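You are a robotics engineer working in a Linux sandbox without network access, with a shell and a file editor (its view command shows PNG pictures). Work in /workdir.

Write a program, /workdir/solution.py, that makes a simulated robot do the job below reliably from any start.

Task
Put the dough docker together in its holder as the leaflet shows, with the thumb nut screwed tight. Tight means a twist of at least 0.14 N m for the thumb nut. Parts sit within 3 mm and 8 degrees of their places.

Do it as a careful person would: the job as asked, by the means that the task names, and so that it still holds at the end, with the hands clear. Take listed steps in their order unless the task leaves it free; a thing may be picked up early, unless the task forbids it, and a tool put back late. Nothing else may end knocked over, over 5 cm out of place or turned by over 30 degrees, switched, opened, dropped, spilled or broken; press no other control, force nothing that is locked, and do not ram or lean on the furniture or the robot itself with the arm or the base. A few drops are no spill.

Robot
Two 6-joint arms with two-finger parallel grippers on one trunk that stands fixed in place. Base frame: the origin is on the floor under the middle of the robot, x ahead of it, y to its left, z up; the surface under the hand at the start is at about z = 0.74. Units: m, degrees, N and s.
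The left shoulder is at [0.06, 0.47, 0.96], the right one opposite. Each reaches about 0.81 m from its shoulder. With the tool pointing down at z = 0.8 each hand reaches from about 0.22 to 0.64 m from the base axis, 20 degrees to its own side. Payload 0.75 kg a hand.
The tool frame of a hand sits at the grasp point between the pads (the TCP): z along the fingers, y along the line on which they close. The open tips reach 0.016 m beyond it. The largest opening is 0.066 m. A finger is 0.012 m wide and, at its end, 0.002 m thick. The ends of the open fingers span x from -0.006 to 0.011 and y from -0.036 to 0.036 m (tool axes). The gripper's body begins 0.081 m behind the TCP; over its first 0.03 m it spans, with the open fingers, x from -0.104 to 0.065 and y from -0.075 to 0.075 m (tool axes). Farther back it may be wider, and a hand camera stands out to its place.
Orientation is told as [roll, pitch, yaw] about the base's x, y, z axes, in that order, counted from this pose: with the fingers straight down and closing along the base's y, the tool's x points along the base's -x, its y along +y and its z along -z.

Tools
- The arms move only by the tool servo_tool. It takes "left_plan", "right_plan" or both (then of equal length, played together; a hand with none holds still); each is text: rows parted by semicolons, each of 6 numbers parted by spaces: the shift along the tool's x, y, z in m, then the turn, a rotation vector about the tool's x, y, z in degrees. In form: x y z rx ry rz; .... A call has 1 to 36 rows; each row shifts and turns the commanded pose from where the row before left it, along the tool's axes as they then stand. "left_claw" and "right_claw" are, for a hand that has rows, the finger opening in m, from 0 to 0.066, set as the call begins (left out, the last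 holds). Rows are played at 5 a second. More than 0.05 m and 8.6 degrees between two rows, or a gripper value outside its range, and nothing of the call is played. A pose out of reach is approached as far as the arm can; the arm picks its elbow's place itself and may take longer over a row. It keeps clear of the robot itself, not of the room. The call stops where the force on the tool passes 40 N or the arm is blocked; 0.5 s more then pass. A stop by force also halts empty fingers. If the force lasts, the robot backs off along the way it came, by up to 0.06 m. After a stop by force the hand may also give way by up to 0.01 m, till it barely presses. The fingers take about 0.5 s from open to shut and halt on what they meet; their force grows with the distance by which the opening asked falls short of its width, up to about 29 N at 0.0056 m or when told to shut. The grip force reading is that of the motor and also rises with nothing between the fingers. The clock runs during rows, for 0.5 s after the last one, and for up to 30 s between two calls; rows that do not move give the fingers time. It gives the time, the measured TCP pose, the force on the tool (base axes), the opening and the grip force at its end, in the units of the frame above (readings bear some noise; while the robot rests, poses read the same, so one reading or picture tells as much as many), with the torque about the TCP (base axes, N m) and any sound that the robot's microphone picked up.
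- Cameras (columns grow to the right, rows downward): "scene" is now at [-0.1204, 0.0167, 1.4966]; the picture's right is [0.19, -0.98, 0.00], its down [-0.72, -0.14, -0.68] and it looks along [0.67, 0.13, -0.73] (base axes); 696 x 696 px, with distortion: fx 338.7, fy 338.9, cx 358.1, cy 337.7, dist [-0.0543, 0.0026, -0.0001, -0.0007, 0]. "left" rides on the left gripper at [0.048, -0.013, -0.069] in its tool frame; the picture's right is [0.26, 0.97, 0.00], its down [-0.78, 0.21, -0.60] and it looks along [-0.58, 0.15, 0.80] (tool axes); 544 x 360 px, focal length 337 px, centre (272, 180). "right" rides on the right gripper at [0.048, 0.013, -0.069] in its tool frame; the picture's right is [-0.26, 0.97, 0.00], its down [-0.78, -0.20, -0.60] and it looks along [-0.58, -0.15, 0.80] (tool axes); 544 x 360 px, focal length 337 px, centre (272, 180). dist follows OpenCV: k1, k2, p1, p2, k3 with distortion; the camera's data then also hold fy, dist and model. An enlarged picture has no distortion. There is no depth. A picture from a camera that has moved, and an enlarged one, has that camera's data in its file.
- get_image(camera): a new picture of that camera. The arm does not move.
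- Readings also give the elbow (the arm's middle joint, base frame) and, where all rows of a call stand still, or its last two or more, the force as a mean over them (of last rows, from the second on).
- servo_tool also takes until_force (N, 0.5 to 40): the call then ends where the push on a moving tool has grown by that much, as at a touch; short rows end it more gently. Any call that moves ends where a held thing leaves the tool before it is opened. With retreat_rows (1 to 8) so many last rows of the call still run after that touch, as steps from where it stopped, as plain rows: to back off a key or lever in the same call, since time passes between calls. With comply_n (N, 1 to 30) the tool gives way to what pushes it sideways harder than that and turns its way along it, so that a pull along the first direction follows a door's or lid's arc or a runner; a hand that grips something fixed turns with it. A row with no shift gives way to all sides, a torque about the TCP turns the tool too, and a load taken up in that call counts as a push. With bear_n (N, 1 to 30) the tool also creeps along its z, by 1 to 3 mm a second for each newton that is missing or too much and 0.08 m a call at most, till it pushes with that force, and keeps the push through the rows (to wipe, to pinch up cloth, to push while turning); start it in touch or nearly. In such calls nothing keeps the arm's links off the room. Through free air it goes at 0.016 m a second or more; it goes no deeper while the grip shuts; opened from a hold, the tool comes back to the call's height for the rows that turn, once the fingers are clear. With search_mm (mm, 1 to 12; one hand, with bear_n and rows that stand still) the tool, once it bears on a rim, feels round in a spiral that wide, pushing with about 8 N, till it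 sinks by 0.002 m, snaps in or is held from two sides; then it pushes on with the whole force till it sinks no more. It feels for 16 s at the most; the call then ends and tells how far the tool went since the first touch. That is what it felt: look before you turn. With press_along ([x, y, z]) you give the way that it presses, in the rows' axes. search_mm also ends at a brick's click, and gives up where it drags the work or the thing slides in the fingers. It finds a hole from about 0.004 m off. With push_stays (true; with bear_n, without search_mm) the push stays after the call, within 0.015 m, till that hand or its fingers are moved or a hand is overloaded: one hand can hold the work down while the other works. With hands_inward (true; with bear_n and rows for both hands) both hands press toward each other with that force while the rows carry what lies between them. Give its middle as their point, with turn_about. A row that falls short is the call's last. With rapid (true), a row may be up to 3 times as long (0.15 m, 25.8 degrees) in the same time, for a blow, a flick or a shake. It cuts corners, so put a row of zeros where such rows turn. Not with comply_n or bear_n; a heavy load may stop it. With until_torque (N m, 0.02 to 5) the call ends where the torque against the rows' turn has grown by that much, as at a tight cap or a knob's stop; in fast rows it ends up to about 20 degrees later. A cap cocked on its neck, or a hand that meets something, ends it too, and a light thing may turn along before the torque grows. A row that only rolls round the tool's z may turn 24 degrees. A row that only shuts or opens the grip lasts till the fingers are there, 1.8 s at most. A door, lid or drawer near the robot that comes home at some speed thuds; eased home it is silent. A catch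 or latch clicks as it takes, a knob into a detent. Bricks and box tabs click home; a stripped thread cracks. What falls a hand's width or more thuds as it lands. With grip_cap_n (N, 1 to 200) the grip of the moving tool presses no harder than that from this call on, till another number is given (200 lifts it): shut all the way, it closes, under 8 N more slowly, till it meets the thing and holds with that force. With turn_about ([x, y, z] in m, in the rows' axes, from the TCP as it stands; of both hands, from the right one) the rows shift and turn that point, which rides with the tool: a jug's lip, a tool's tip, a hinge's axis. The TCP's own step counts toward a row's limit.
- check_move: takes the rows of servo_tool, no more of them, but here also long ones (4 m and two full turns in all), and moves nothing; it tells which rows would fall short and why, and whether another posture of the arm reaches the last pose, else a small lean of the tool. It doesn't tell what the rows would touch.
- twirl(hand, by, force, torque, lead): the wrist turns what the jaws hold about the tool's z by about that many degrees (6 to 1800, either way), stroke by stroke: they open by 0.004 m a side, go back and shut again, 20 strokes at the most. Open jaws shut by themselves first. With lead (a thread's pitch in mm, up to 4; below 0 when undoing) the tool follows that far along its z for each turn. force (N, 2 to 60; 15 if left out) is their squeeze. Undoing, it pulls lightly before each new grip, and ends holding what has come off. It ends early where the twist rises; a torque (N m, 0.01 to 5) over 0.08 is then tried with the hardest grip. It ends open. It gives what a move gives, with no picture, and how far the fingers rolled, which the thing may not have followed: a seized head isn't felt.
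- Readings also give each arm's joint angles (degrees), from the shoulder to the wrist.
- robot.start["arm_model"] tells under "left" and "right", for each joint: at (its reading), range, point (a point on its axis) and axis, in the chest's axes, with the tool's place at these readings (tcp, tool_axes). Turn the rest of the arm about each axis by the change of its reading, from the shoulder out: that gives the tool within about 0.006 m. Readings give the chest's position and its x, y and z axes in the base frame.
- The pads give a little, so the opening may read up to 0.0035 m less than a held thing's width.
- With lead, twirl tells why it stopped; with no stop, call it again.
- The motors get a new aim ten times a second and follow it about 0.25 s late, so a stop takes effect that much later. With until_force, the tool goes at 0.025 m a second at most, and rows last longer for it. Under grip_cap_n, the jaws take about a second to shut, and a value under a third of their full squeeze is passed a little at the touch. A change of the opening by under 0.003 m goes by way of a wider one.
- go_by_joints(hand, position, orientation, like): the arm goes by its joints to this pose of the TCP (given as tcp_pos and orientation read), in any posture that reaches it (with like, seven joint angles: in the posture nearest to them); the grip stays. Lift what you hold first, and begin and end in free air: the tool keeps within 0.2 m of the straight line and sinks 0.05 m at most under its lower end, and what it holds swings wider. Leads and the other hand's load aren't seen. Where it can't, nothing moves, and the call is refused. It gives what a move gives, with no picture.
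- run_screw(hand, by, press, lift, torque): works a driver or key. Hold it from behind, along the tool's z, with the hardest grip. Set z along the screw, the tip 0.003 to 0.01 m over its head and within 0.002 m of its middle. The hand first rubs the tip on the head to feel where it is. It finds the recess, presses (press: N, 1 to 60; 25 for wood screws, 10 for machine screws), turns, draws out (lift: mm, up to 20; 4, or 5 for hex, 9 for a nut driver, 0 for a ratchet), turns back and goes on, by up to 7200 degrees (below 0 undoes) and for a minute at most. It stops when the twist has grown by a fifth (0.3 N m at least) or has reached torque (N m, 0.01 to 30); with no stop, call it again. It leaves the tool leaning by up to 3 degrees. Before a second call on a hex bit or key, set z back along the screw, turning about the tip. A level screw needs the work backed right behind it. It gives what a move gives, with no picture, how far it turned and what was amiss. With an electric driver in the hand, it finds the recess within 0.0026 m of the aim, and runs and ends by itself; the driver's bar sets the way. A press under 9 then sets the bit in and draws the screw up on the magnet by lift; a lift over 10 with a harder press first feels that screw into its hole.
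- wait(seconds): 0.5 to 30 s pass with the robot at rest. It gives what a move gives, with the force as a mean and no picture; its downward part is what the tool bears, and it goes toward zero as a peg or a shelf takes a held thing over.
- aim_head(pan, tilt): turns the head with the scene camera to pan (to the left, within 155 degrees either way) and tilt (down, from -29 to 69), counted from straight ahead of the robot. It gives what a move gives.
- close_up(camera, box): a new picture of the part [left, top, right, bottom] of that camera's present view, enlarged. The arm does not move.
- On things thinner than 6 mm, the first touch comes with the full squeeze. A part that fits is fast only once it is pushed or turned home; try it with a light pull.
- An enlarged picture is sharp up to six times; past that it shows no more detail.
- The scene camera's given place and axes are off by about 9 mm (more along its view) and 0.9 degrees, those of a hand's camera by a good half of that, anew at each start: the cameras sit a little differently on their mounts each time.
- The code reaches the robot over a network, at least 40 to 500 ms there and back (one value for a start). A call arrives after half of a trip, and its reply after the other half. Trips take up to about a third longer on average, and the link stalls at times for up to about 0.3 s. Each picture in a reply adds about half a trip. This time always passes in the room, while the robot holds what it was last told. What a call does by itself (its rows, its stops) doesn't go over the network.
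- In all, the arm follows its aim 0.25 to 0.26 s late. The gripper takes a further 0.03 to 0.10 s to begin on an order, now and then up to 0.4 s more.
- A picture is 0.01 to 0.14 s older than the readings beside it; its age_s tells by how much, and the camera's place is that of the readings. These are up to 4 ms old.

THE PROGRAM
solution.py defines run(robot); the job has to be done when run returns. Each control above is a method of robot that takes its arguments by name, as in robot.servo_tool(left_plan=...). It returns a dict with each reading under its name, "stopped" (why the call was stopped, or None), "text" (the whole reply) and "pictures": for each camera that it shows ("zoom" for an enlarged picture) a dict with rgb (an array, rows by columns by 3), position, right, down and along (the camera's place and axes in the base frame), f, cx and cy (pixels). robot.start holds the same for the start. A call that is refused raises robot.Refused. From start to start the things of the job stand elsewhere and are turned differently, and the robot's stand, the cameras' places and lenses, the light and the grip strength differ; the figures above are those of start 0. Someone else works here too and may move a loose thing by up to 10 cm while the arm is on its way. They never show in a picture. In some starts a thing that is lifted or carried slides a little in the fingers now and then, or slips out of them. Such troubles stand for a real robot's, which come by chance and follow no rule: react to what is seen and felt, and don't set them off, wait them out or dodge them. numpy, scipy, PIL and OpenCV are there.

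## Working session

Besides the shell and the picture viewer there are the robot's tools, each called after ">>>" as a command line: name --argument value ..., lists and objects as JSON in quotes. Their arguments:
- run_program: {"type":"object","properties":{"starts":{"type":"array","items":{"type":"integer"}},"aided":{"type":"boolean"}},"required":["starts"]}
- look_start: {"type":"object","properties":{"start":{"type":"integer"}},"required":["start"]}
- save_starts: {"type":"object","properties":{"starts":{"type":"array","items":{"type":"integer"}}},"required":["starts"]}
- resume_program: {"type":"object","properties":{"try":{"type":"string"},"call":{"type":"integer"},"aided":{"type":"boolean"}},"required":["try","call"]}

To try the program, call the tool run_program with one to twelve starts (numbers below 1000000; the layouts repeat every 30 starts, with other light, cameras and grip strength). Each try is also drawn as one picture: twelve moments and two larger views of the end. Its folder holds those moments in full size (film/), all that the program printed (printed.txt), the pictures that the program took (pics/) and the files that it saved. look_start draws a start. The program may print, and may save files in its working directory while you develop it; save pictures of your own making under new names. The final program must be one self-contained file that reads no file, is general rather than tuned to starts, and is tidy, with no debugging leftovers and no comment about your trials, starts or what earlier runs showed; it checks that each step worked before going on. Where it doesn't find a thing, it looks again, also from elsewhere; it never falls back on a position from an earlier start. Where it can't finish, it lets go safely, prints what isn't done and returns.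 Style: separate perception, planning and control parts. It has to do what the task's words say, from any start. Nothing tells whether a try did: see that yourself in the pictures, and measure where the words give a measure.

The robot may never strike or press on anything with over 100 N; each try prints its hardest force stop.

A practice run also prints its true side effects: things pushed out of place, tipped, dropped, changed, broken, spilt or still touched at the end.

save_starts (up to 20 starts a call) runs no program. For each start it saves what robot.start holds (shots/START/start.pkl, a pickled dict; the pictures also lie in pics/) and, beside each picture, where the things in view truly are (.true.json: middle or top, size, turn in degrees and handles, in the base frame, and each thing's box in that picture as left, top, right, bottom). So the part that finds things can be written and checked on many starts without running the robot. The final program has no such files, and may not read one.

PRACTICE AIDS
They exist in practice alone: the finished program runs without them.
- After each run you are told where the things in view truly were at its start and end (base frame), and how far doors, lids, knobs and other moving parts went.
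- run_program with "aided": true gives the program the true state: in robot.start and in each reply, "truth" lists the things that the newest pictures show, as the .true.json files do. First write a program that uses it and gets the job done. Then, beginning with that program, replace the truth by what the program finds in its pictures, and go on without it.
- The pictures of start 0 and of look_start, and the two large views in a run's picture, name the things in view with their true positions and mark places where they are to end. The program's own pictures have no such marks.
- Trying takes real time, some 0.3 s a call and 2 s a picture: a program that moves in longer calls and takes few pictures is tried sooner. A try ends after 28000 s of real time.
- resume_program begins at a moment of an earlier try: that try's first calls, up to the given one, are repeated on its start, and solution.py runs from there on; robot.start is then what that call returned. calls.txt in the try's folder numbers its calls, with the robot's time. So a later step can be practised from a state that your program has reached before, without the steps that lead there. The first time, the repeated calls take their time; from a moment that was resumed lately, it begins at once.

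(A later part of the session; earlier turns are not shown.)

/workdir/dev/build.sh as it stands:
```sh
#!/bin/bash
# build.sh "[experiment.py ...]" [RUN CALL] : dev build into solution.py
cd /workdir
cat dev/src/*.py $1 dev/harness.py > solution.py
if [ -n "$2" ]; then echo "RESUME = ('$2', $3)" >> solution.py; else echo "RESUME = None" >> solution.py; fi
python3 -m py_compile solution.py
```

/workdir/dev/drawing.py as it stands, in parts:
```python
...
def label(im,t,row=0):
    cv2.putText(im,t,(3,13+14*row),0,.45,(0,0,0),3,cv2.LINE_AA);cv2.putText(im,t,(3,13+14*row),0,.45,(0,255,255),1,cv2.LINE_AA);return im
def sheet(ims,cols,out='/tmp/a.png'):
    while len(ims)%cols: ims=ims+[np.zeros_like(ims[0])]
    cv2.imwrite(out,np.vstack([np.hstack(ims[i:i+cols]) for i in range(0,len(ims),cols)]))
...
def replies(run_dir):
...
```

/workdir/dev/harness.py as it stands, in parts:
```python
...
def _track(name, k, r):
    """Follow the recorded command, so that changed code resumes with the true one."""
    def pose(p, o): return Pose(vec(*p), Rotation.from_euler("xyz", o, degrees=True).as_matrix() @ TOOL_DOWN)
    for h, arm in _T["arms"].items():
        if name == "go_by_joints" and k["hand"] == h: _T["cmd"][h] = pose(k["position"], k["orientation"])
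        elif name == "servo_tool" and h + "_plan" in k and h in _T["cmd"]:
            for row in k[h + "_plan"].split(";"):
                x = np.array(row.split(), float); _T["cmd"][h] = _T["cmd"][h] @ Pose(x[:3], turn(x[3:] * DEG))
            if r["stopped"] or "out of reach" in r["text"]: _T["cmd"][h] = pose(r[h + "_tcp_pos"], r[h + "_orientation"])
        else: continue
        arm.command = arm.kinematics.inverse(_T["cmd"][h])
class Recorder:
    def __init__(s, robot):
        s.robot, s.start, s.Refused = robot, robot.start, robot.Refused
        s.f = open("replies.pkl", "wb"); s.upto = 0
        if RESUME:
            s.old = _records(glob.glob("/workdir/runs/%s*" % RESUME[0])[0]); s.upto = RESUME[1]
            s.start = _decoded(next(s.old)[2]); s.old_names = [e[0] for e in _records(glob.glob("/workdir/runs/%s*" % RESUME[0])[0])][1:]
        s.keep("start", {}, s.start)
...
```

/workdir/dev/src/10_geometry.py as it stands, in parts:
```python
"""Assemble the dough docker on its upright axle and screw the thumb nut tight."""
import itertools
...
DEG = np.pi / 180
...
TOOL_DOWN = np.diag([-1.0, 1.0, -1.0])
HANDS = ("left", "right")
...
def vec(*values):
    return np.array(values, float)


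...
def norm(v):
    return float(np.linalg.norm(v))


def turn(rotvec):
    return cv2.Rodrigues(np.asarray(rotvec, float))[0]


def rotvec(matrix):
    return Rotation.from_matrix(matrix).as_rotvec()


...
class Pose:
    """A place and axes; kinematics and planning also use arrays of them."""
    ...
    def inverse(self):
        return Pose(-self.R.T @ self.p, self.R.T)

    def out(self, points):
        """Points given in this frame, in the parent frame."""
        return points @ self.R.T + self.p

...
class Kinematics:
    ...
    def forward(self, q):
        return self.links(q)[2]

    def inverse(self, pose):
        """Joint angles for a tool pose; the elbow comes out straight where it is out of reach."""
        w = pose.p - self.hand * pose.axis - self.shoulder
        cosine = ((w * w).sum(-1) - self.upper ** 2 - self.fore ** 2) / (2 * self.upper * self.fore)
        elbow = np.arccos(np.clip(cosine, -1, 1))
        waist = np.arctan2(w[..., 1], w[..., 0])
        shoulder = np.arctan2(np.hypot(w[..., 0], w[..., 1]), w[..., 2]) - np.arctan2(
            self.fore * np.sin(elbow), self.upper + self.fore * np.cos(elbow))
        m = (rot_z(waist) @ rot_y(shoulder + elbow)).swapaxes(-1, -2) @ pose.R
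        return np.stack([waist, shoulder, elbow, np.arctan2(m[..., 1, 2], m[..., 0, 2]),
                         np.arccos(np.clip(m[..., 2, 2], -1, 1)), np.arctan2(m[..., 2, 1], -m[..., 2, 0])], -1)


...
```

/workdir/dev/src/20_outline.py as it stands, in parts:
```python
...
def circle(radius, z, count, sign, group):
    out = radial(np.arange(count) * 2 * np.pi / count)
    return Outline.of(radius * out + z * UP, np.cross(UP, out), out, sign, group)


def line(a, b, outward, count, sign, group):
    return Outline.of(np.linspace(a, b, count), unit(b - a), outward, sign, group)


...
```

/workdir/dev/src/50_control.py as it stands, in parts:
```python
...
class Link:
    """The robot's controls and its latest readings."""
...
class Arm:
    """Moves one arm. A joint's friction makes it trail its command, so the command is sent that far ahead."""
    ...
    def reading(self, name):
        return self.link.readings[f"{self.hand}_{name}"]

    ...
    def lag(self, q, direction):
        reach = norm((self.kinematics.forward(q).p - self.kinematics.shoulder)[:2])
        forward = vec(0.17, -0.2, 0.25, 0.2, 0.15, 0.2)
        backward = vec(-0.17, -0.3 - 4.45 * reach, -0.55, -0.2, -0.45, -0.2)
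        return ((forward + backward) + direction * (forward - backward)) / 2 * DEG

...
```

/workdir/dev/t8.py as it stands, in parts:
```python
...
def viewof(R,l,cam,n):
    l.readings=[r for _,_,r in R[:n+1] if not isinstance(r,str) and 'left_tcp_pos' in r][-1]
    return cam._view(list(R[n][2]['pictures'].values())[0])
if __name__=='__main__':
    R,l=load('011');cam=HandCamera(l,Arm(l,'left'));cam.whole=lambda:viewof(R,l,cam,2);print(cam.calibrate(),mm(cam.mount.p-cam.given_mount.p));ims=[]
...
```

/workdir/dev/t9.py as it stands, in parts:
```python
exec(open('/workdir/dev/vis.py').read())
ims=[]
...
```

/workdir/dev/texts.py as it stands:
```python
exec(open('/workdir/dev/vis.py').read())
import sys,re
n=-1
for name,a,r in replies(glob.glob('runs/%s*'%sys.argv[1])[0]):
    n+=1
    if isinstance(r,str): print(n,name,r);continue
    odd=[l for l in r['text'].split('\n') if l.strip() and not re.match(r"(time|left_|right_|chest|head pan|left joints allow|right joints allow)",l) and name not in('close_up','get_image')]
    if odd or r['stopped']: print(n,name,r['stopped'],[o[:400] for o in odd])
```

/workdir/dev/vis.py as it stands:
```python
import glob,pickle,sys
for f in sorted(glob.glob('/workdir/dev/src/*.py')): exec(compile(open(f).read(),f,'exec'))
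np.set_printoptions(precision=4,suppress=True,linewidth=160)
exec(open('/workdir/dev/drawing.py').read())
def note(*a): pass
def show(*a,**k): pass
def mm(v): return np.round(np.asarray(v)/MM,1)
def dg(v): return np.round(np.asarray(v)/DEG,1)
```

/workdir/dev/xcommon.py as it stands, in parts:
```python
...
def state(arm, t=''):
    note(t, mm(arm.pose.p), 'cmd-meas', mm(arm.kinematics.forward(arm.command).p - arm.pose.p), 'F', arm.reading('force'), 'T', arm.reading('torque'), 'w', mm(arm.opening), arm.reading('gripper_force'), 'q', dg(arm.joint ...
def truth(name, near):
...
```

```bash
cd /workdir; cut -c1-200 runs/014_start14/trace.txt | grep -v route | sed -e 's/thumb nut//; s/cmd-meas/c/; s/ q \[.*//' | tr -s ' ' | head -150; python3 dev/texts.py 014
```

```text
[ 2 0.9] left True [-10.5 10.9 10. ]
[ 4 2.6] right True [-3.2 0.8 2.3]
[ 54 83.5] first 0 p [499.4 268.6 939.6] axis [-0.1 -0.7] in tool [3. 0.1 9.5] [16.9 -1.7] yaw -5.0 {'foot': 1.0, 'rim': 0.84}
[ 55 88.1] turned [507.1 267.5 947. ] c [ 0.4 -1.5 3. ] F [-5.5, 3.1, 1.1] T [-0.01, -0.02, 0.03] w 28.2 12.2
[ 55 88.1] by [ 0.2 -0.2 -39.6] lag [-0.2 -0.1 -0.4 0.1 0.1 0.5] nut [501.5 267.4 938.8]
[ 56 90.4] turned [506.8 262.6 946.9] c [-1.4 -2.2 18.9] F [4.0, -1.6, -0.7] T [0.11, 0.04, 0.05] w 28.2 12.5
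[ 56 90.4] by [ -0.1 -0.1 -80. ] lag [-0.4 -2.8 1. 0.2 -0.8 0.3] nut [502.4 266.2 938.7]
[ 57 92.8] turned [502.6 259.8 947.1] c [-2.1 -4.3 19.6] F [7.3, -1.8, 1.4] T [-0.02, -0.03, 0.05] w 28.2 12.5
[ 57 92.8] by [ 0.6 0. -119.9] lag [-0.5 -2.7 0.6 -0.3 -0.7 0.4] nut [501.6 265.4 938.9]
[ 58 92.8] turned 0 p [501.8 263.5 939.2] axis [-1. -0.2] in tool [3.1 0.1 9.2] [16.6 -2. ] yaw 10.3 {'rim': 0.86}
[ 58 92.8] truth [0.502, 0.269, 0.941] 102.0 1
[ 61 99.6] back 0 p [502. 268.8 939.8] axis [0.3 0.5] in tool [5.2 1.5 6.8] [15.7 -0.9] yaw 10.9 {'rim': 0.91}
[ 61 99.6] truth [0.502, 0.269, 0.941] 102.0 1
[ 63 103.3] regrip [504.3 272. 949.8] c [ 0.4 -0.8 21.2] F [3.2, -1.7, -0.3] T [0.08, -0.13, 0.03] w 29.3 16.1
[ 64 103.3] regrip 0 p [499. 268.5 940.4] axis [1.3 1.4] in tool [ 3.6 0. 10.8] [12.6 0.5] yaw 11.7 {'foot': 0.0, 'rim': 0.91}
[ 65 106.1] turned [508.3 267.2 948.4] c [ 0.1 -2.2 3.3] F [-4.9, 3.1, 0.3] T [-0.26, -0.07, 0.04] w 29.0 15.5
[ 65 106.1] by [ 0.1 -0.2 -39.9] lag [-0.3 -0.3 -0.1 0. -0.2 0.2] nut [502.1 267.2 938.9]
[ 66 108.4] turned [506.6 262. 948.2] c [-1.5 -3.3 19.3] F [5.4, -0.9, 1.1] T [0.04, 0.07, 0.04] w 29.0 15.0
[ 66 108.4] by [ 0.2 -0.2 -79.7] lag [-0.4 -2.5 0.4 -0. -0.4 0.4] nut [501.8 266. 938.7]
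[ 67 110.6] turned [501.9 259. 948.6] c [-2.9 -5.3 18. ] F [6.5, 0.1, 2.6] T [-0.02, 0.14, 0.07] w 29.0 15.1
[ 67 110.6] by [ 0.3 0.3 -119.9] lag [-0.6 -2.5 0.6 -0.4 -0.6 0.4] nut [500.8 265.2 939.2]
[ 68 110.6] turned 0 p [501.1 263.2 939. ] axis [-1.3 -0.4] in tool [ 3.8 0.1 10.5] [14.7 -1.1] yaw -17.1 {'foot': 0.0, 'rim': 0.85}
[ 68 110.6] truth [0.502, 0.269, 0.941] -16.0 0
[ 71 117.4] back 0 p [501.1 268.5 939.5] axis [0. 0.2] in tool [ 5.5 3.5 10. ] [14.7 0.8] yaw -16.6 {'rim': 0.85}
[ 71 117.4] truth [0.501, 0.269, 0.941] -16.0 0
[ 74 122.1] regrip [503.9 271.5 947.4] c [2.7 0.1 6.4] F [-5.2, 1.5, 0.3] T [-0.02, -0.09, 0.02] w 29.5 12.7
[ 75 122.1] regrip 0 p [499.8 269. 939.1] axis [-1.9 -1.2] in tool [2.5 0.1 9.5] [17. 0.5] yaw -16.3 {'foot': 1.0, 'rim': 0.81}
[ 76 124.8] turned [507.2 267.3 946.4] c [-0.2 -1.7 3.9] F [-0.9, 0.5, 2.9] T [-0.07, 0.07, 0.03] w 29.5 12.8
[ 76 124.8] by [ 0.1 0.2 -40.1] lag [-0.2 -0.6 0.1 0.1 -0.3 0.2] nut [502.3 267.5 937.9]
[ 77 127.4] turned [506. 263. 946.3] c [-1.2 -2.7 18.7] F [7.5, -3.0, 3.3] T [0.06, 0.1, 0.07] w 29.5 12.9
[ 77 127.4] by [ 0. -0.2 -79.6] lag [-0.4 -2.5 0.6 0.1 -0.6 0.5] nut [502.4 266.2 937.8]
[ 78 129.7] turned [501.9 260.2 946.7] c [-2.2 -4.1 17.2] F [5.9, -1.2, 2.9] T [0.09, 0.01, 0.08] w 29.5 12.7
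[ 78 129.7] by [ 0.3 -0.2 -119.8] lag [-0.6 -2.3 0.5 0.1 -0.4 0.5] nut [501.2 265. 938.2]
[ 79 129.7] turned 0 p [501.4 263.2 938.1] axis [-2.1 3.3] in tool [2.5 0.1 9.2] [18.3 -1.2] yaw -0.8 {'rim': 0.93}
[ 79 129.7] truth [0.502, 0.269, 0.94] -134.0 1
[ 82 136.4] back 0 p [501.8 268.8 939.1] axis [-1. -1.] in tool [4.1 2.6 7.9] [16.1 0.3] yaw -0.2 {'foot': 1.0, 'rim': 0.9}
[ 82 136.4] truth [0.502, 0.269, 0.94] -134.0 1
[ 84 140.1] regrip [504.8 271.6 949.4] c [ 1. 0.8 21.2] F [5.4, -2.1, 0.5] T [0.03, 0.08, -0.01] w 28.6 12.0
[ 85 140.1] regrip 0 p [500.8 268.8 939.2] axis [-1.2 -0.9] in tool [ 1.7 0.1 11.2] [16.2 0. ] yaw -0.1 {'foot': 0.83, 'rim': 0.91}
[ 86 142.8] turned [507.4 267.8 948.1] c [ 0.5 -1.9 3.3] F [-6.0, 2.7, 0.8] T [-0.11, -0.04, 0.04] w 28.6 12.6
[ 86 142.8] by [ 0.2 -0.2 -39.8] lag [-0.2 -0.1 -0.5 0.1 0.2 0.3] nut [502.9 267.8 937.8]
[ 87 145.5] turned [507.2 263.5 948.2] c [-1.3 -2.6 18.9] F [2.6, 0.0, 0.9] T [0.05, -0.06, 0.06] w 28.6 16.2
[ 87 145.5] by [ 0.1 0.1 -79.6] lag [-0.3 -2.8 1.1 0. -1. 0.6] nut [503.7 266.4 937.9]
[ 88 147.8] turned [503.6 260.8 948.5] c [-2.1 -4.5 19.4] F [7.6, -1.4, 2.0] T [0.03, 0.08, 0.05] w 28.4 16.0
[ 88 147.8] by [ 0.1 -0.3 -120.1] lag [-0.6 -2.6 0.5 -0. -0.6 0.2] nut [502.8 265.3 938.2]
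[ 89 147.8] turned 0 p [503.3 263.4 938.1] axis [-0.8 2.6] in tool [ 1.7 0. 11.2] [17.3 -0.4] yaw 14.0 {'foot': 1.0, 'rim': 0.93}
[ 89 147.8] truth [0.504, 0.269, 0.94] 106.0 1
[ 92 154.6] back 0 p [503.4 268.4 938.6] axis [0.8 0.6] in tool [4.3 2.6 9.9] [13.7 0.1] yaw 14.6 {'foot': 0.0, 'rim': 0.9}
[ 92 154.6] truth [0.504, 0.269, 0.94] 106.0 1
[ 94 158.2] regrip [506.1 270.6 949.3] c [-0.1 -0.7 21.1] F [2.0, -1.7, 0.8] T [0.08, -0.04, -0.02] w 29.0 12.9
[ 95 158.2] regrip 0 p [502.4 268.7 938.7] axis [-1.6 -1.6] in tool [ 1. 0.1 11.2] [16.7 -0.2] yaw 14.6 {'foot': 1.0, 'rim': 0.82}
[ 96 161.0] turned [508.4 267.5 947.7] c [ 0.6 -2. 3.6] F [-8.4, 3.3, 0.6] T [-0.18, -0.11, 0.02] w 28.8 12.3
[ 96 161.0] by [ -0.1 0.3 -39.9] lag [-0.3 -0.5 0. 0.3 -0.4 0.2] nut [504.5 267.6 937.2]
[ 97 163.7] turned [507.2 263.7 947.5] c [-0.1 -2.9 19.6] F [4.1, -2.0, 2.1] T [-0.02, 0.14, 0.05] w 28.6 16.1
[ 97 163.7] by [ 0.1 0.4 -80. ] lag [-0.4 -2.8 0.8 0.1 -1. 0.1] nut [504.3 266.3 937. ]
[ 98 166.0] turned [504.4 260.5 947.5] c [-1.2 -3.6 20.4] F [3.8, -0.9, 1.9] T [-0.01, 0.17, 0.06] w 28.4 14.7
[ 98 166.0] by [ -0.1 0.3 -119.7] lag [-0.5 -3.1 1.1 0.1 -1.3 0.1] nut [503.8 264.3 937. ]
[ 99 166.0] turned 0 p [503.9 263.7 937.1] axis [-2.3 3. ] in tool [ 2.1 0.1 11.3] [18.1 -2.1] yaw -9.5 {'rim': 0.91}
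[ 99 166.0] truth [0.504, 0.27, 0.939] -8.0 1
[ 102 172.8] back 0 p [502.6 269.1 938. ] axis [-1.1 -0.9] in tool [5.5 1.9 7.4] [15.9 0.4] yaw -8.6 {'foot': 1.0, 'rim': 0.92}
[ 102 172.8] truth [0.503, 0.27, 0.939] -7.0 1
[ 105 177.4] regrip [505.1 272.6 947.9] c [-0.7 0.4 21.7] F [5.5, -1.9, 0.1] T [0.04, 0.13, -0.03] w 29.5 12.9
[ 106 177.4] regrip 0 p [500.2 269.4 938.1] axis [-0.6 -1.4] in tool [ 3. 0.2 10.8] [16.4 -0.6] yaw -7.8 {'rim': 0.9}
[ 107 180.2] turned [509.1 267.5 946.4] c [-0.2 -1.6 3.4] F [-1.4, 1.1, 3.3] T [-0.01, 0.0, 0.01] w 29.3 12.9
[ 107 180.2] by [ 0.1 -0.2 -39.8] lag [-0.2 -0.4 0.1 0.2 -0.2 0.2] nut [503.4 267.7 936.8]
[ 108 182.4] turned [507. 262.3 946.3] c [-1. -2. 19.3] F [5.7, -1.6, -0.2] T [0.1, 0.07, 0.07] w 29.3 12.5
[ 108 182.4] by [ 0. -0.2 -79.7] lag [-0.4 -2.6 0.6 0.3 -0.5 0.4] nut [502.7 266.1 936.7]
[ 109 184.7] turned [502.2 259.2 946.3] c [-1.8 -2.8 18.6] F [6.3, -1.2, 3.3] T [0.08, 0.16, 0.05] w 29.0 15.9
[ 109 184.7] by [ 0.3 0.1 -120.1] lag [-0.4 -2.6 0.7 -0. -0.6 0.4] nut [501.4 265. 936.7]
[ 110 184.7] turned 0 p [501.8 263.4 937. ] axis [-1.9 1.2] in tool [ 3.1 0.1 10.5] [16.7 -1.5] yaw 8.0 {'foot': 1.0, 'rim': 0.89}
[ 110 184.7] truth [0.502, 0.269, 0.939] -125.0 1
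[ 113 191.5] back 0 p [502. 268.6 937.3] axis [-0.3 -0.5] in tool [5.5 3.1 7.1] [16. 0.] yaw 8.7 {'foot': 0.5, 'rim': 0.96}
[ 113 191.5] truth [0.502, 0.269, 0.939] -125.0 1
[ 116 196.4] regrip [506.7 270.2 945.5] c [-0.6 -1.6 6.1] F [-1.3, 1.2, 1.8] T [0.02, 0.02, 0.03] w 29.3 12.9
[ 117 196.4] regrip 0 p [503.8 268.4 937.6] axis [-1.3 -0.7] in tool [1.2 0. 8.6] [16.1 0.6] yaw 9.8 {'foot': 0.75, 'rim': 0.88}
[ 118 199.1] turned [508.2 267. 944.5] c [ 1.7 -1. 4. ] F [-10.7, 4.2, 1.2] T [-0.19, -0.04, 0.06] w 29.3 12.6
[ 118 199.1] by [ -0.2 -0.1 -39.5] lag [-0.2 -0.2 -0.5 0.5 -0.1 0.5] nut [504.8 267. 936.5]
[ 119 201.3] turned [507.1 263.5 944.5] c [ 1.2 -1.5 18.9] F [1.9, -1.2, 3.8] T [-0.05, 0.3, 0.06] w 29.3 12.3
[ 119 201.3] by [ 0.1 0.3 -80.3] lag [-0.2 -2.5 0.4 0.2 -0.9 0.2] nut [504.5 265.8 936.6]
[ 120 203.6] turned [504.3 261.5 944.3] c [ 1.1 -3.1 18.1] F [0.1, -0.7, 5.0] T [0.07, 0.31, 0.09] w 29.3 12.2
[ 120 203.6] by [ -0. -0. -119.9] lag [-0.3 -2.2 0.1 0.2 -0.7 0.1] nut [503.8 264.9 936.3]
[ 121 203.6] turned 0 p [504.2 263.1 936.5] axis [0.3 3. ] in tool [1.3 0. 8.6] [17.6 0.9] yaw -20.6 {'foot': 0.88, 'rim': 0.88}
[ 121 203.6] truth [0.504, 0.269, 0.939] 116.0 1
[ 124 210.5] back 0 p [501.7 268.6 937.1] axis [-1.4 -1.4] in tool [3.5 2.9 7.6] [16.6 0.5] yaw -19.5 {'foot': 0.83, 'rim': 0.88}
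[ 124 210.5] truth [0.502, 0.269, 0.939] 117.0 1
[ 127 215.4] regrip [505.5 271.4 945.2] c [-0.2 0.7 22.4] F [6.0, -1.7, -0.1] T [0.0, 0.05, -0.01] w 28.6 12.7
[ 128 215.4] regrip 0 p [501.4 268.8 937.5] axis [-1.6 -1.4] in tool [2.3 0.1 8.6] [16.6 -0. ] yaw -19.2 {'foot': 1.0, 'rim': 0.82}
[ 129 218.2] turned [508.1 267.7 943.6] c [ 0.4 -2. 3.6] F [-6.0, 3.6, 2.8] T [-0.06, 0.0, 0.06] w 28.4 12.8
[ 129 218.2] by [ 0.1 -0.3 -39.7] lag [-0.3 0. -0.8 0.1 0.5 0.5] nut [503.7 267.8 935.8]
[ 130 220.5] turned [507.7 263.5 943.7] c [-1.2 -2.9 19.3] F [5.2, -1.1, 2.6] T [0.14, 0.08, 0.06] w 28.4 12.4
[ 130 220.5] by [ -0.1 0.1 -80. ] lag [-0.4 -2.8 1. 0.2 -1. 0.3] nut [504.3 266.5 936. ]
[ 131 223.2] turned [504.1 261.1 943.9] c [-2. -5.1 20. ] F [4.2, -0.5, 2.0] T [0.14, 0.16, 0.07] w 28.2 15.5
[ 131 223.2] by [ 0.2 -0.2 -120. ] lag [-0.7 -2.7 0.5 0.1 -0.6 0.1] nut [503.5 265.5 936.1]
[ 132 223.2] turned 0 p [503.4 263.7 936.2] axis [-0.3 2.6] in tool [2.5 0. 8.6] [17.1 0.2] yaw -5.4 {'foot': 1.0, 'rim': 0.92}
[ 132 223.2] truth [0.504, 0.27, 0.938] -4.0 1
[ 135 230.1] back 0 p [503.1 269.2 937. ] axis [-1.2 -0.9] in tool [4.3 3.2 7.6] [16. 0.3] yaw -4.7 {'foot': 1.0, 'rim': 0.91}
[ 135 230.1] truth [0.503, 0.27, 0.938] -3.0 1
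[ 138 234.7] regrip [507.1 272.1 945.4] c [-0.4 1. 22.1] F [3.3, -1.3, -0.6] T [0.05, 0.09, -0.04] w 29.0 13.1
[ 139 234.7] regrip 0 p [502.7 269.2 937.1] axis [-1. -1.] in tool [2.3 0.1 9.4] [16.2 -0.1] yaw -4.4 {'foot': 1.0, 'rim': 0.91}
[ 140 237.5] turned [509.3 267.5 944.2] c [ 0.9 -1.2 3.2] F [-8.4, 5.1, 2.0] T [-0.09, -0.02, 0.04] w 28.8 12.3
[ 140 237.5] by [ -0. 0.1 -39.8] lag [-0.2 -0.3 -0.2 0.3 -0.2 0.4] nut [504.6 267.5 935.8]
[ 141 239.7] turned [509.2 262.3 944. ] c [-0.6 -0.4 19.3] F [2.2, -0.4, -0.5] T [-0.19, 0.12, 0.04] w 28.2 14.9
[ 141 239.7] by [ -0.2 0.2 -79.9] lag [-0.2 -3.1 1.6 0.4 -1.3 0.3] nut [505.6 265.3 935.6]
[ 142 242.0] turned [504.7 259.4 944. ] c [ 0.2 -0.9 20.4] F [2.0, -2.1, 3.6] T [0.17, 0.2, 0.09] w 28.2 14.1
[ 142 242.0] by [ -0. -0.1 -120. ] lag [-0.3 -2.8 0.8 0.5 -0.9 0.3] nut [503.9 264. 935.6]
[ 143 242.0] turned 0 p [504.1 263.7 936.3] axis [-0.3 0.5] in tool [ 4.3 -0. 9.4] [15.3 -0.4] yaw 18.5 {'rim': 0.95}
[ 143 242.0] truth [0.504, 0.27, 0.938] -115.0 1
[ 146 248.8] back 0 p [502.6 269.2 936.4] axis [-0.5 -0.5] in tool [5.4 1.5 7.2] [15.4 0.2] yaw 19.1 {'foot': 0.57, 'rim': 0.87}
[ 146 248.8] truth [0.503, 0.27, 0.938] -115.0 1
[ 149 253.5] regrip [505.9 272.1 945. ] c [-0.1 1. 22. ] F [6.0, -2.0, 0.5] T [0.04, 0.13, -0.07] w 29.3 12.9
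[ 150 253.5] regrip 0 p [501.3 269.1 936.3] axis [-1.6 -1.4] in tool [2.8 0.1 9.5] [16.8 0. ] yaw 18.8 {'rim': 0.8}
[ 151 256.2] turned [509.3 267.8 943.5] c [-0.2 -1.8 3.5] F [-8.2, 3.8, 1.8] T [-0.26, -0.09, 0.06] w 29.0 16.2
[ 151 256.2] by [ 0.1 -0.1 -39.9] lag [-0.2 -0.4 -0. 0.1 -0.1 0.2] nut [504.1 267.9 935. ]
[ 152 258.5] turned [508.1 263.1 943.6] c [-1.1 -2.7 19.2] F [-2.1, 3.2, 0.9] T [-0.02, -0.09, 0.02] w 29.0 16.2
[ 152 258.5] by [ -0. 0.2 -79.6] lag [-0.4 -2.9 1.2 0.1 -1.1 0.5] nut [504.1 266.5 935.1]
[ 153 260.8] turned [504.2 260.5 943.7] c [-1.9 -4.8 20. ] F [0.5, 2.8, 0.1] T [-0.07, -0.08, 0.03] w 29.0 16.0
[ 153 260.8] by [ -0.2 -0.1 -119.8] lag [-0.7 -2.9 0.9 0.2 -1. 0.3] nut [503.3 265.6 935.2]
[ 154 260.8] turned 0 p [503.9 263.6 935.4] axis [-1.4 2.6] in tool [3. 0.1 9.3] [17.5 -1.1] yaw -9.8 {'rim': 0.9}
[ 154 260.8] truth [0.504, 0.27, 0.937] 127.0 1
[ 157 267.6] back 0 p [502.1 269.3 935.9] axis [ 0.2 -0.1] in tool [6.9 4. 7.4] [14.6 -0.2] yaw -8.5 {'foot': 0.0, 'rim': 0.91}
[ 157 267.6] truth [0.502, 0.27, 0.937] 128.0 1
[ 160 272.2] regrip [505.2 272.3 944.6] c [-0. 0.8 21.9] F [4.7, -1.6, -0.5] T [0.01, 0.06, 0.02] w 29.5 12.2
[ 161 272.2] regrip 0 p [500.7 269.5 936.4] axis [-1.2 -1. ] in tool [2.8 0.1 9.5] [16.4 0.2] yaw -8.1 {'foot': 1.0, 'rim': 0.89}
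[ 162 274.9] turned [508.9 267.7 943.1] c [-0.5 -1.5 3.5] F [-6.6, 3.7, 2.0] T [-0.08, -0.04, 0.05] w 29.5 12.4
[ 162 274.9] by [ -0.1 -0.3 -39.7] lag [-0.3 -0.3 -0.2 0.3 0.2 0.6] nut [503.7 267.8 934.7]
[ 163 277.2] turned [507.8 263. 943. ] c [-1.5 -2.4 19.4] F [2.2, -0.1, -0.1] T [0.03, -0.01, 0.03] w 29.5 12.1
[ 163 277.2] by [ -0. 0. -79.8] lag [-0.5 -2.9 1.1 0.3 -0.9 0.5] nut [503.9 266.4 934.6]
[ 164 280.0] turned [503.9 260.5 943.6] c [-2.3 -4.5 19.8] F [0.9, 1.7, 0.6] T [-0.04, -0.01, 0.04] w 29.3 16.2
[ 164 280.0] by [ 0.2 -0.1 -120.5] lag [-0.6 -2.8 0.7 0.1 -0.7 -0.1] nut [503.2 265.7 935.2]
[ 165 280.0] turned 0 p [503.5 263.9 935.1] axis [-1. 1.4] in tool [2.9 0.1 9.2] [16.5 -0.6] yaw 6.6 {'rim': 0.84}
[ 165 280.0] truth [0.504, 0.27, 0.937] 8.0 1
[ 168 286.8] back 0 p [502.1 269.3 935.6] axis [ 0.2 -0.8] in tool [6.1 3.6 9.1] [15.5 -0.2] yaw 7.3 {'foot': 0.67, 'rim': 0.95}
[ 168 286.8] truth [0.503, 0.27, 0.937] 8.0 1
[ 171 291.4] regrip [507.2 272.4 950.6] c [ 0.7 1.3 20.8] F [0.3, -1.1, 0.1] T [0.06, 0.06, 0.0] w 28.4 12.7
[ 172 291.4] regrip 0 p [502.5 269. 936.2] axis [ 0.4 -0.8] in tool [ 2. 0. 15.2] [14.5 -1.1] yaw 7.1 {'foot': 0.31, 'rim': 0.93}
[ 173 294.6] turned [510.3 267.3 948.9] c [ 0.1 -1.8 2.2] F [-7.8, 3.5, 3.0] T [-0.1, -0.04, 0.04] w 28.2 16.6
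[ 173 294.6] by [ 0.1 0. -39.8] lag [-0.2 -0.4 0.2 0. -0.4 0.7] nut [504.5 267.3 934.7]
[ 174 296.9] turned [509.2 262.8 948.7] c [-0.9 -2.8 19.8] F [2.7, -0.6, 4.0] T [0.08, 0.19, 0.01] w 28.2 16.0
[ 174 296.9] by [ -0.2 0.3 -80. ] lag [-0.4 -3. 1.1 0.1 -1.2 0.2] nut [504.6 266.5 934.5]
[ 175 299.2] turned [504.9 259.6 949.1] c [-1.7 -4.5 20.3] F [1.9, 1.3, 2.8] T [0.19, 0.17, 0.07] w 28.2 16.2
[ 175 299.2] by [ 0.4 0.4 -119.7] lag [-0.4 -2.9 0.9 -0.3 -1.1 0.5] nut [503.8 265.4 934.9]
[ 176 299.2] turned 0 p [503.9 263.8 934.9] axis [-1. 0.2] in tool [ 2.3 0.1 15. ] [15.1 -1.2] yaw 21.4 {'rim': 0.88}
[ 176 299.2] truth [0.504, 0.27, 0.937] -112.0 1
[ 179 306.0] back 0 p [502.3 269.1 935.3] axis [0.5 0. ] in tool [ 6.3 3.2 14. ] [14.1 -0.1] yaw 22.2 {'rim': 0.9}
[ 179 306.0] truth [0.502, 0.27, 0.937] -112.0 1
[ 182 310.7] regrip [505. 271.2 944.7] c [ 1.1 1.4 21.2] F [1.7, -1.0, -0.1] T [0.05, -0.03, 0.01] w 29.0 13.0
[ 183 310.7] regrip 0 p [501.5 269.4 935.6] axis [-1.5 -1.6] in tool [1.4 0.2 9.9] [16.9 -0.3] yaw -22.4 {'foot': 1.0, 'rim': 0.79}
[ 184 313.4] turned [507.9 267.2 942.9] c [ 0. -1.3 3.8] F [-7.3, 4.0, 1.3] T [-0.08, -0.08, 0.05] w 28.8 16.7
[ 184 313.4] by [ -0.1 0.1 -40. ] lag [-0.3 -0.5 0.1 0.3 -0.2 0.3] nut [504. 267.3 933.7]
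[ 185 315.7] turned [506.9 263.6 943.1] c [-0.7 -2. 19.3] F [2.4, -0.6, 0.6] T [0.04, -0.01, 0.09] w 28.8 15.7
```

```bash
cd /workdir
cat > dev/t11.py <<'E'
exec(open('/workdir/dev/vis.py').read())
def history(run):
    R=list(replies(glob.glob('runs/%s*'%run)[0]))
    class Rb: start=R[0][2]
    l=Link(Rb());A={h:Arm(l,h) for h in HANDS};cmd={};out=[]
    def pose(p,o): return Pose(vec(*p),Rotation.from_euler("xyz",o,degrees=True).as_matrix()@TOOL_DOWN)
    for n,(name,k,r) in enumerate(R):
        if isinstance(r,str) or 'left_tcp_pos' not in r: continue
        q0={h:A[h].joints for h in HANDS};l.readings=r
        for h,a in A.items():
            if name=='go_by_joints' and k['hand']==h: cmd[h]=pose(k['position'],k['orientation'])
            elif name=='servo_tool' and h+'_plan' in k and h in cmd:
                C=[cmd[h]]
                for row in k[h+'_plan'].split(';'):
                    x=np.array(row.split(),float);C.append(C[-1]@Pose(x[:3],turn(x[3:]*DEG)))
                cmd[h]=C[-1]
                if r['stopped'] or 'out of reach' in r['text']: cmd[h]=a.pose;continue
                Q=np.array([a.kinematics.inverse(c) for c in C])
                out.append(dict(n=n,h=h,q0=q0[h],q=a.joints,Q=Q,reach=norm((a.pose.p-a.kinematics.shoulder)[:2]),F=a.reading('force'),z=a.pose.p[2],w=a.opening))
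    return out
if __name__=='__main__':
  import pickle
  D={run:history(run) for run in('009','010','011','012','013')}
  pickle.dump(D,open('/tmp/hist.pkl','wb'))
  for run,H in D.items():
    if run=='012': H=[e for e in H if e['n']<32]
    print(run,len(H))
    for j in range(6):
        for d in(1,-1):
          for big in (1,0):
            L=[]
            for e in H:
                dq=(e['q']-e['q0'])[j]/DEG;dc=np.diff(e['Q'][:,j])/DEG;dc=dc[np.abs(dc)>.01]
                if not len(dc) or np.sign(dc[-1])!=d or dq*d<.05 or (abs(dq)>1.5)!=big or abs(e['F'][2])>4.5: continue
                L.append(((e['Q'][-1]-e['q'])[j]/DEG+(4.45*e['reach'] if (j,d)==(1,-1) else 0)))
            if len(L)>1: print('  j',j,'dir',d,'big' if big else 'small',len(L),'mean %.2f sd %.2f'%(np.mean(L),np.std(L)),end=' |')
        print()
E
python3 dev/t11.py
```

```text
009 81
  j 0 dir 1 big 9 mean 0.23 sd 0.18 |  j 0 dir 1 small 12 mean 0.34 sd 0.21 |  j 0 dir -1 big 8 mean 0.05 sd 0.29 |  j 0 dir -1 small 19 mean 0.01 sd 0.21 |
  j 1 dir 1 big 16 mean 0.14 sd 0.72 |  j 1 dir 1 small 13 mean -0.21 sd 0.15 |  j 1 dir -1 big 15 mean 0.28 sd 0.81 |  j 1 dir -1 small 3 mean 1.22 sd 0.99 |
  j 2 dir 1 big 16 mean 0.30 sd 0.18 |  j 2 dir 1 small 13 mean 0.37 sd 0.23 |  j 2 dir -1 big 12 mean -0.65 sd 0.38 |  j 2 dir -1 small 10 mean -0.28 sd 0.33 |
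  j 3 dir 1 big 13 mean -0.72 sd 1.41 |  j 3 dir 1 small 18 mean -0.59 sd 1.37 |  j 3 dir -1 big 15 mean -0.02 sd 1.68 |  j 3 dir -1 small 3 mean 0.17 sd 0.13 |
  j 4 dir 1 big 12 mean 0.26 sd 0.40 |  j 4 dir 1 small 5 mean 0.27 sd 0.43 |  j 4 dir -1 big 19 mean -0.25 sd 0.32 |  j 4 dir -1 small 6 mean -0.13 sd 0.15 |
  j 5 dir 1 big 19 mean 0.46 sd 1.45 |  j 5 dir -1 big 15 mean 0.18 sd 1.12 |  j 5 dir -1 small 19 mean 0.22 sd 0.82 |
010 12
  j 0 dir 1 big 3 mean 0.22 sd 0.24 |  j 0 dir 1 small 2 mean 0.42 sd 0.19 |  j 0 dir -1 big 2 mean -0.22 sd 0.04 |  j 0 dir -1 small 4 mean -0.09 sd 0.09 |
  j 1 dir 1 big 2 mean -0.21 sd 0.02 |  j 1 dir 1 small 3 mean -0.18 sd 0.08 |  j 1 dir -1 big 3 mean -0.01 sd 0.05 |
  j 2 dir 1 big 4 mean 0.22 sd 0.19 |  j 2 dir 1 small 2 mean 0.14 sd 0.13 |  j 2 dir -1 small 3 mean -0.66 sd 0.01 |
  j 3 dir -1 big 2 mean -0.10 sd 0.07 |
  j 4 dir 1 small 2 mean 0.07 sd 0.16 |  j 4 dir -1 big 4 mean -0.60 sd 0.29 |  j 4 dir -1 small 3 mean -0.26 sd 0.27 |
  j 5 dir 1 big 3 mean 0.39 sd 0.07 |  j 5 dir 1 small 2 mean 0.41 sd 0.02 |  j 5 dir -1 big 3 mean -0.32 sd 0.16 |
011 65
  j 0 dir 1 big 6 mean 0.16 sd 0.12 |  j 0 dir 1 small 17 mean 0.11 sd 0.08 |  j 0 dir -1 big 6 mean -0.20 sd 0.10 |  j 0 dir -1 small 14 mean -0.16 sd 0.08 |
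  j 1 dir 1 big 14 mean -0.10 sd 0.16 |  j 1 dir 1 small 13 mean -0.14 sd 0.13 |  j 1 dir -1 big 10 mean -0.35 sd 0.38 |  j 1 dir -1 small 9 mean -0.36 sd 0.19 |
  j 2 dir 1 big 9 mean -0.06 sd 0.27 |  j 2 dir 1 small 13 mean 0.01 sd 0.16 |  j 2 dir -1 big 9 mean -1.01 sd 0.25 |  j 2 dir -1 small 14 mean -0.69 sd 0.13 |
  j 3 dir 1 big 7 mean -0.07 sd 0.20 |  j 3 dir 1 small 21 mean 0.04 sd 0.14 |  j 3 dir -1 big 8 mean -0.24 sd 0.20 |  j 3 dir -1 small 15 mean -0.15 sd 0.10 |
  j 4 dir 1 big 9 mean 0.36 sd 0.18 |  j 4 dir 1 small 12 mean 0.32 sd 0.18 |  j 4 dir -1 big 20 mean -0.10 sd 0.25 |  j 4 dir -1 small 10 mean -0.08 sd 0.19 |
  j 5 dir 1 big 12 mean 0.31 sd 0.24 |  j 5 dir 1 small 9 mean 0.09 sd 0.27 |  j 5 dir -1 big 10 mean 0.00 sd 0.31 |  j 5 dir -1 small 14 mean -0.10 sd 0.24 |
012 19
  j 0 dir 1 big 2 mean 0.09 sd 0.02 |  j 0 dir 1 small 5 mean 0.10 sd 0.08 |  j 0 dir -1 big 3 mean -0.12 sd 0.14 |  j 0 dir -1 small 5 mean -0.16 sd 0.07 |
  j 1 dir 1 big 3 mean -0.35 sd 0.01 |  j 1 dir 1 small 3 mean -0.12 sd 0.26 |  j 1 dir -1 big 5 mean -0.42 sd 0.25 |  j 1 dir -1 small 2 mean -0.32 sd 0.07 |
  j 2 dir 1 big 4 mean -0.30 sd 0.38 |  j 2 dir -1 small 8 mean -0.76 sd 0.35 |
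  j 3 dir 1 small 4 mean -0.05 sd 0.06 |  j 3 dir -1 small 7 mean -0.18 sd 0.12 |
  j 4 dir 1 big 3 mean -0.00 sd 0.07 |  j 4 dir 1 small 5 mean 0.28 sd 0.19 |  j 4 dir -1 big 6 mean -0.14 sd 0.24 |
  j 5 dir 1 small 4 mean 0.17 sd 0.26 |  j 5 dir -1 big 2 mean -0.05 sd 0.15 |  j 5 dir -1 small 6 mean -0.24 sd 0.15 |
013 30
  j 0 dir 1 big 5 mean 0.08 sd 0.04 |  j 0 dir 1 small 6 mean 0.13 sd 0.03 |  j 0 dir -1 big 6 mean -0.10 sd 0.09 |  j 0 dir -1 small 4 mean -0.12 sd 0.06 |
  j 1 dir 1 big 6 mean -0.47 sd 0.23 |  j 1 dir 1 small 4 mean -0.45 sd 0.18 |  j 1 dir -1 big 6 mean -0.35 sd 0.24 |  j 1 dir -1 small 4 mean -0.41 sd 0.11 |
  j 2 dir 1 big 8 mean -0.10 sd 0.23 |  j 2 dir 1 small 6 mean -0.06 sd 0.18 |  j 2 dir -1 big 4 mean -0.36 sd 0.29 |  j 2 dir -1 small 3 mean -0.41 sd 0.25 |
  j 3 dir 1 big 4 mean -0.21 sd 0.70 |  j 3 dir 1 small 7 mean 0.07 sd 0.09 |  j 3 dir -1 big 4 mean -0.11 sd 0.09 |  j 3 dir -1 small 8 mean -0.21 sd 0.14 |
  j 4 dir 1 big 6 mean 0.07 sd 0.26 |  j 4 dir 1 small 4 mean 0.08 sd 0.19 |  j 4 dir -1 big 10 mean -0.08 sd 0.15 |  j 4 dir -1 small 6 mean -0.18 sd 0.21 |
  j 5 dir 1 big 6 mean 0.20 sd 0.14 |  j 5 dir 1 small 6 mean 0.36 sd 0.20 |  j 5 dir -1 big 4 mean -0.22 sd 0.15 |  j 5 dir -1 small 4 mean -0.17 sd 0.15 |
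```

```bash
cd /workdir && cat > dev/t12.py <<'E'
__name__='x';exec(open('/workdir/dev/t11.py').read().replace("F=a.reading('force'),","F=a.reading('force'),T=a.reading('torque'),K=a.kinematics,"))
def jac(K,q):
    p=K.forward(q);J=[]
    for e in np.eye(6):
        r=K.forward(q+1e-5*e);J.append(np.r_[r.p-p.p,rotvec(r.R@p.R.T)]/1e-5)
    return np.array(J).T
import PIL.Image
ims=[]
for runs in (('011',),('013','014')):
  H=[e for r in runs for e in history(r)]
  tau=np.array([jac(e['K'],e['q']).T@np.r_[e['F'],e['T']] for e in H]);lag=np.array([e['Q'][-1]-e['q'] for e in H])/DEG;reach=np.array([e['reach'] for e in H])
  for j in range(6):
    A=np.c_[lag[:,j],np.ones(len(H)),reach];x=np.linalg.lstsq(A,tau[:,j],rcond=None)[0];print(runs,j,x,np.std(tau[:,j]-A@x),np.std(tau[:,j]))
    im=np.full((260,260,3),255,np.uint8);sx=max(abs(lag[:,j]).max(),.1);sy=abs(tau[:,j]).max()
    cv2.line(im,(130,0),(130,260),(200,200,200));cv2.line(im,(0,130),(260,130),(200,200,200))
    for a,b in zip(lag[:,j],tau[:,j]): cv2.circle(im,(int(130+120*a/sx),int(130-120*b/sy)),2,(0,0,200),-1)
    ims.append(label(im,'j%d lag %.1f tau %.2f'%(j,sx,sy)))
sheet(ims,6)
E
python3 dev/t12.py
```

```text
('011',) 0 [-0.3753 -0.0327  0.1475] 0.23464165989441108 0.2445927940317275
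('011',) 1 [-0.3516 -0.115  -0.3682] 0.5105726278401822 0.6202557451661563
('011',) 2 [-1.6883  0.2609 -2.1557] 0.5438335181483966 0.9102886384508053
('011',) 3 [0.061  0.0279 0.0114] 0.10610333222104693 0.10673301052096397
('011',) 4 [-0.1515 -0.229   0.7715] 0.5142901162665614 0.5177841202588573
('011',) 5 [ 0.0003  0.0176 -0.0275] 0.022091005007792538 0.022145547329637725
('013', '014') 0 [-0.6107  0.1754 -0.0425] 0.3364674959922183 0.36109973570776627
('013', '014') 1 [-0.1799  0.7204 -2.8834] 0.7077877022092323 0.7362878784546063
('013', '014') 2 [-0.9666 -4.0826  7.5157] 0.8833703636973631 1.006132040992498
('013', '014') 3 [0.0076 0.0329 0.0228] 0.18063029169977096 0.18063974060976748
('013', '014') 4 [ 0.5228 -2.261   4.1947] 0.850048301188772 0.8740580459075549
('013', '014') 5 [-0.0276 -0.0566  0.112 ] 0.025762872351238166 0.027076613001358538
```

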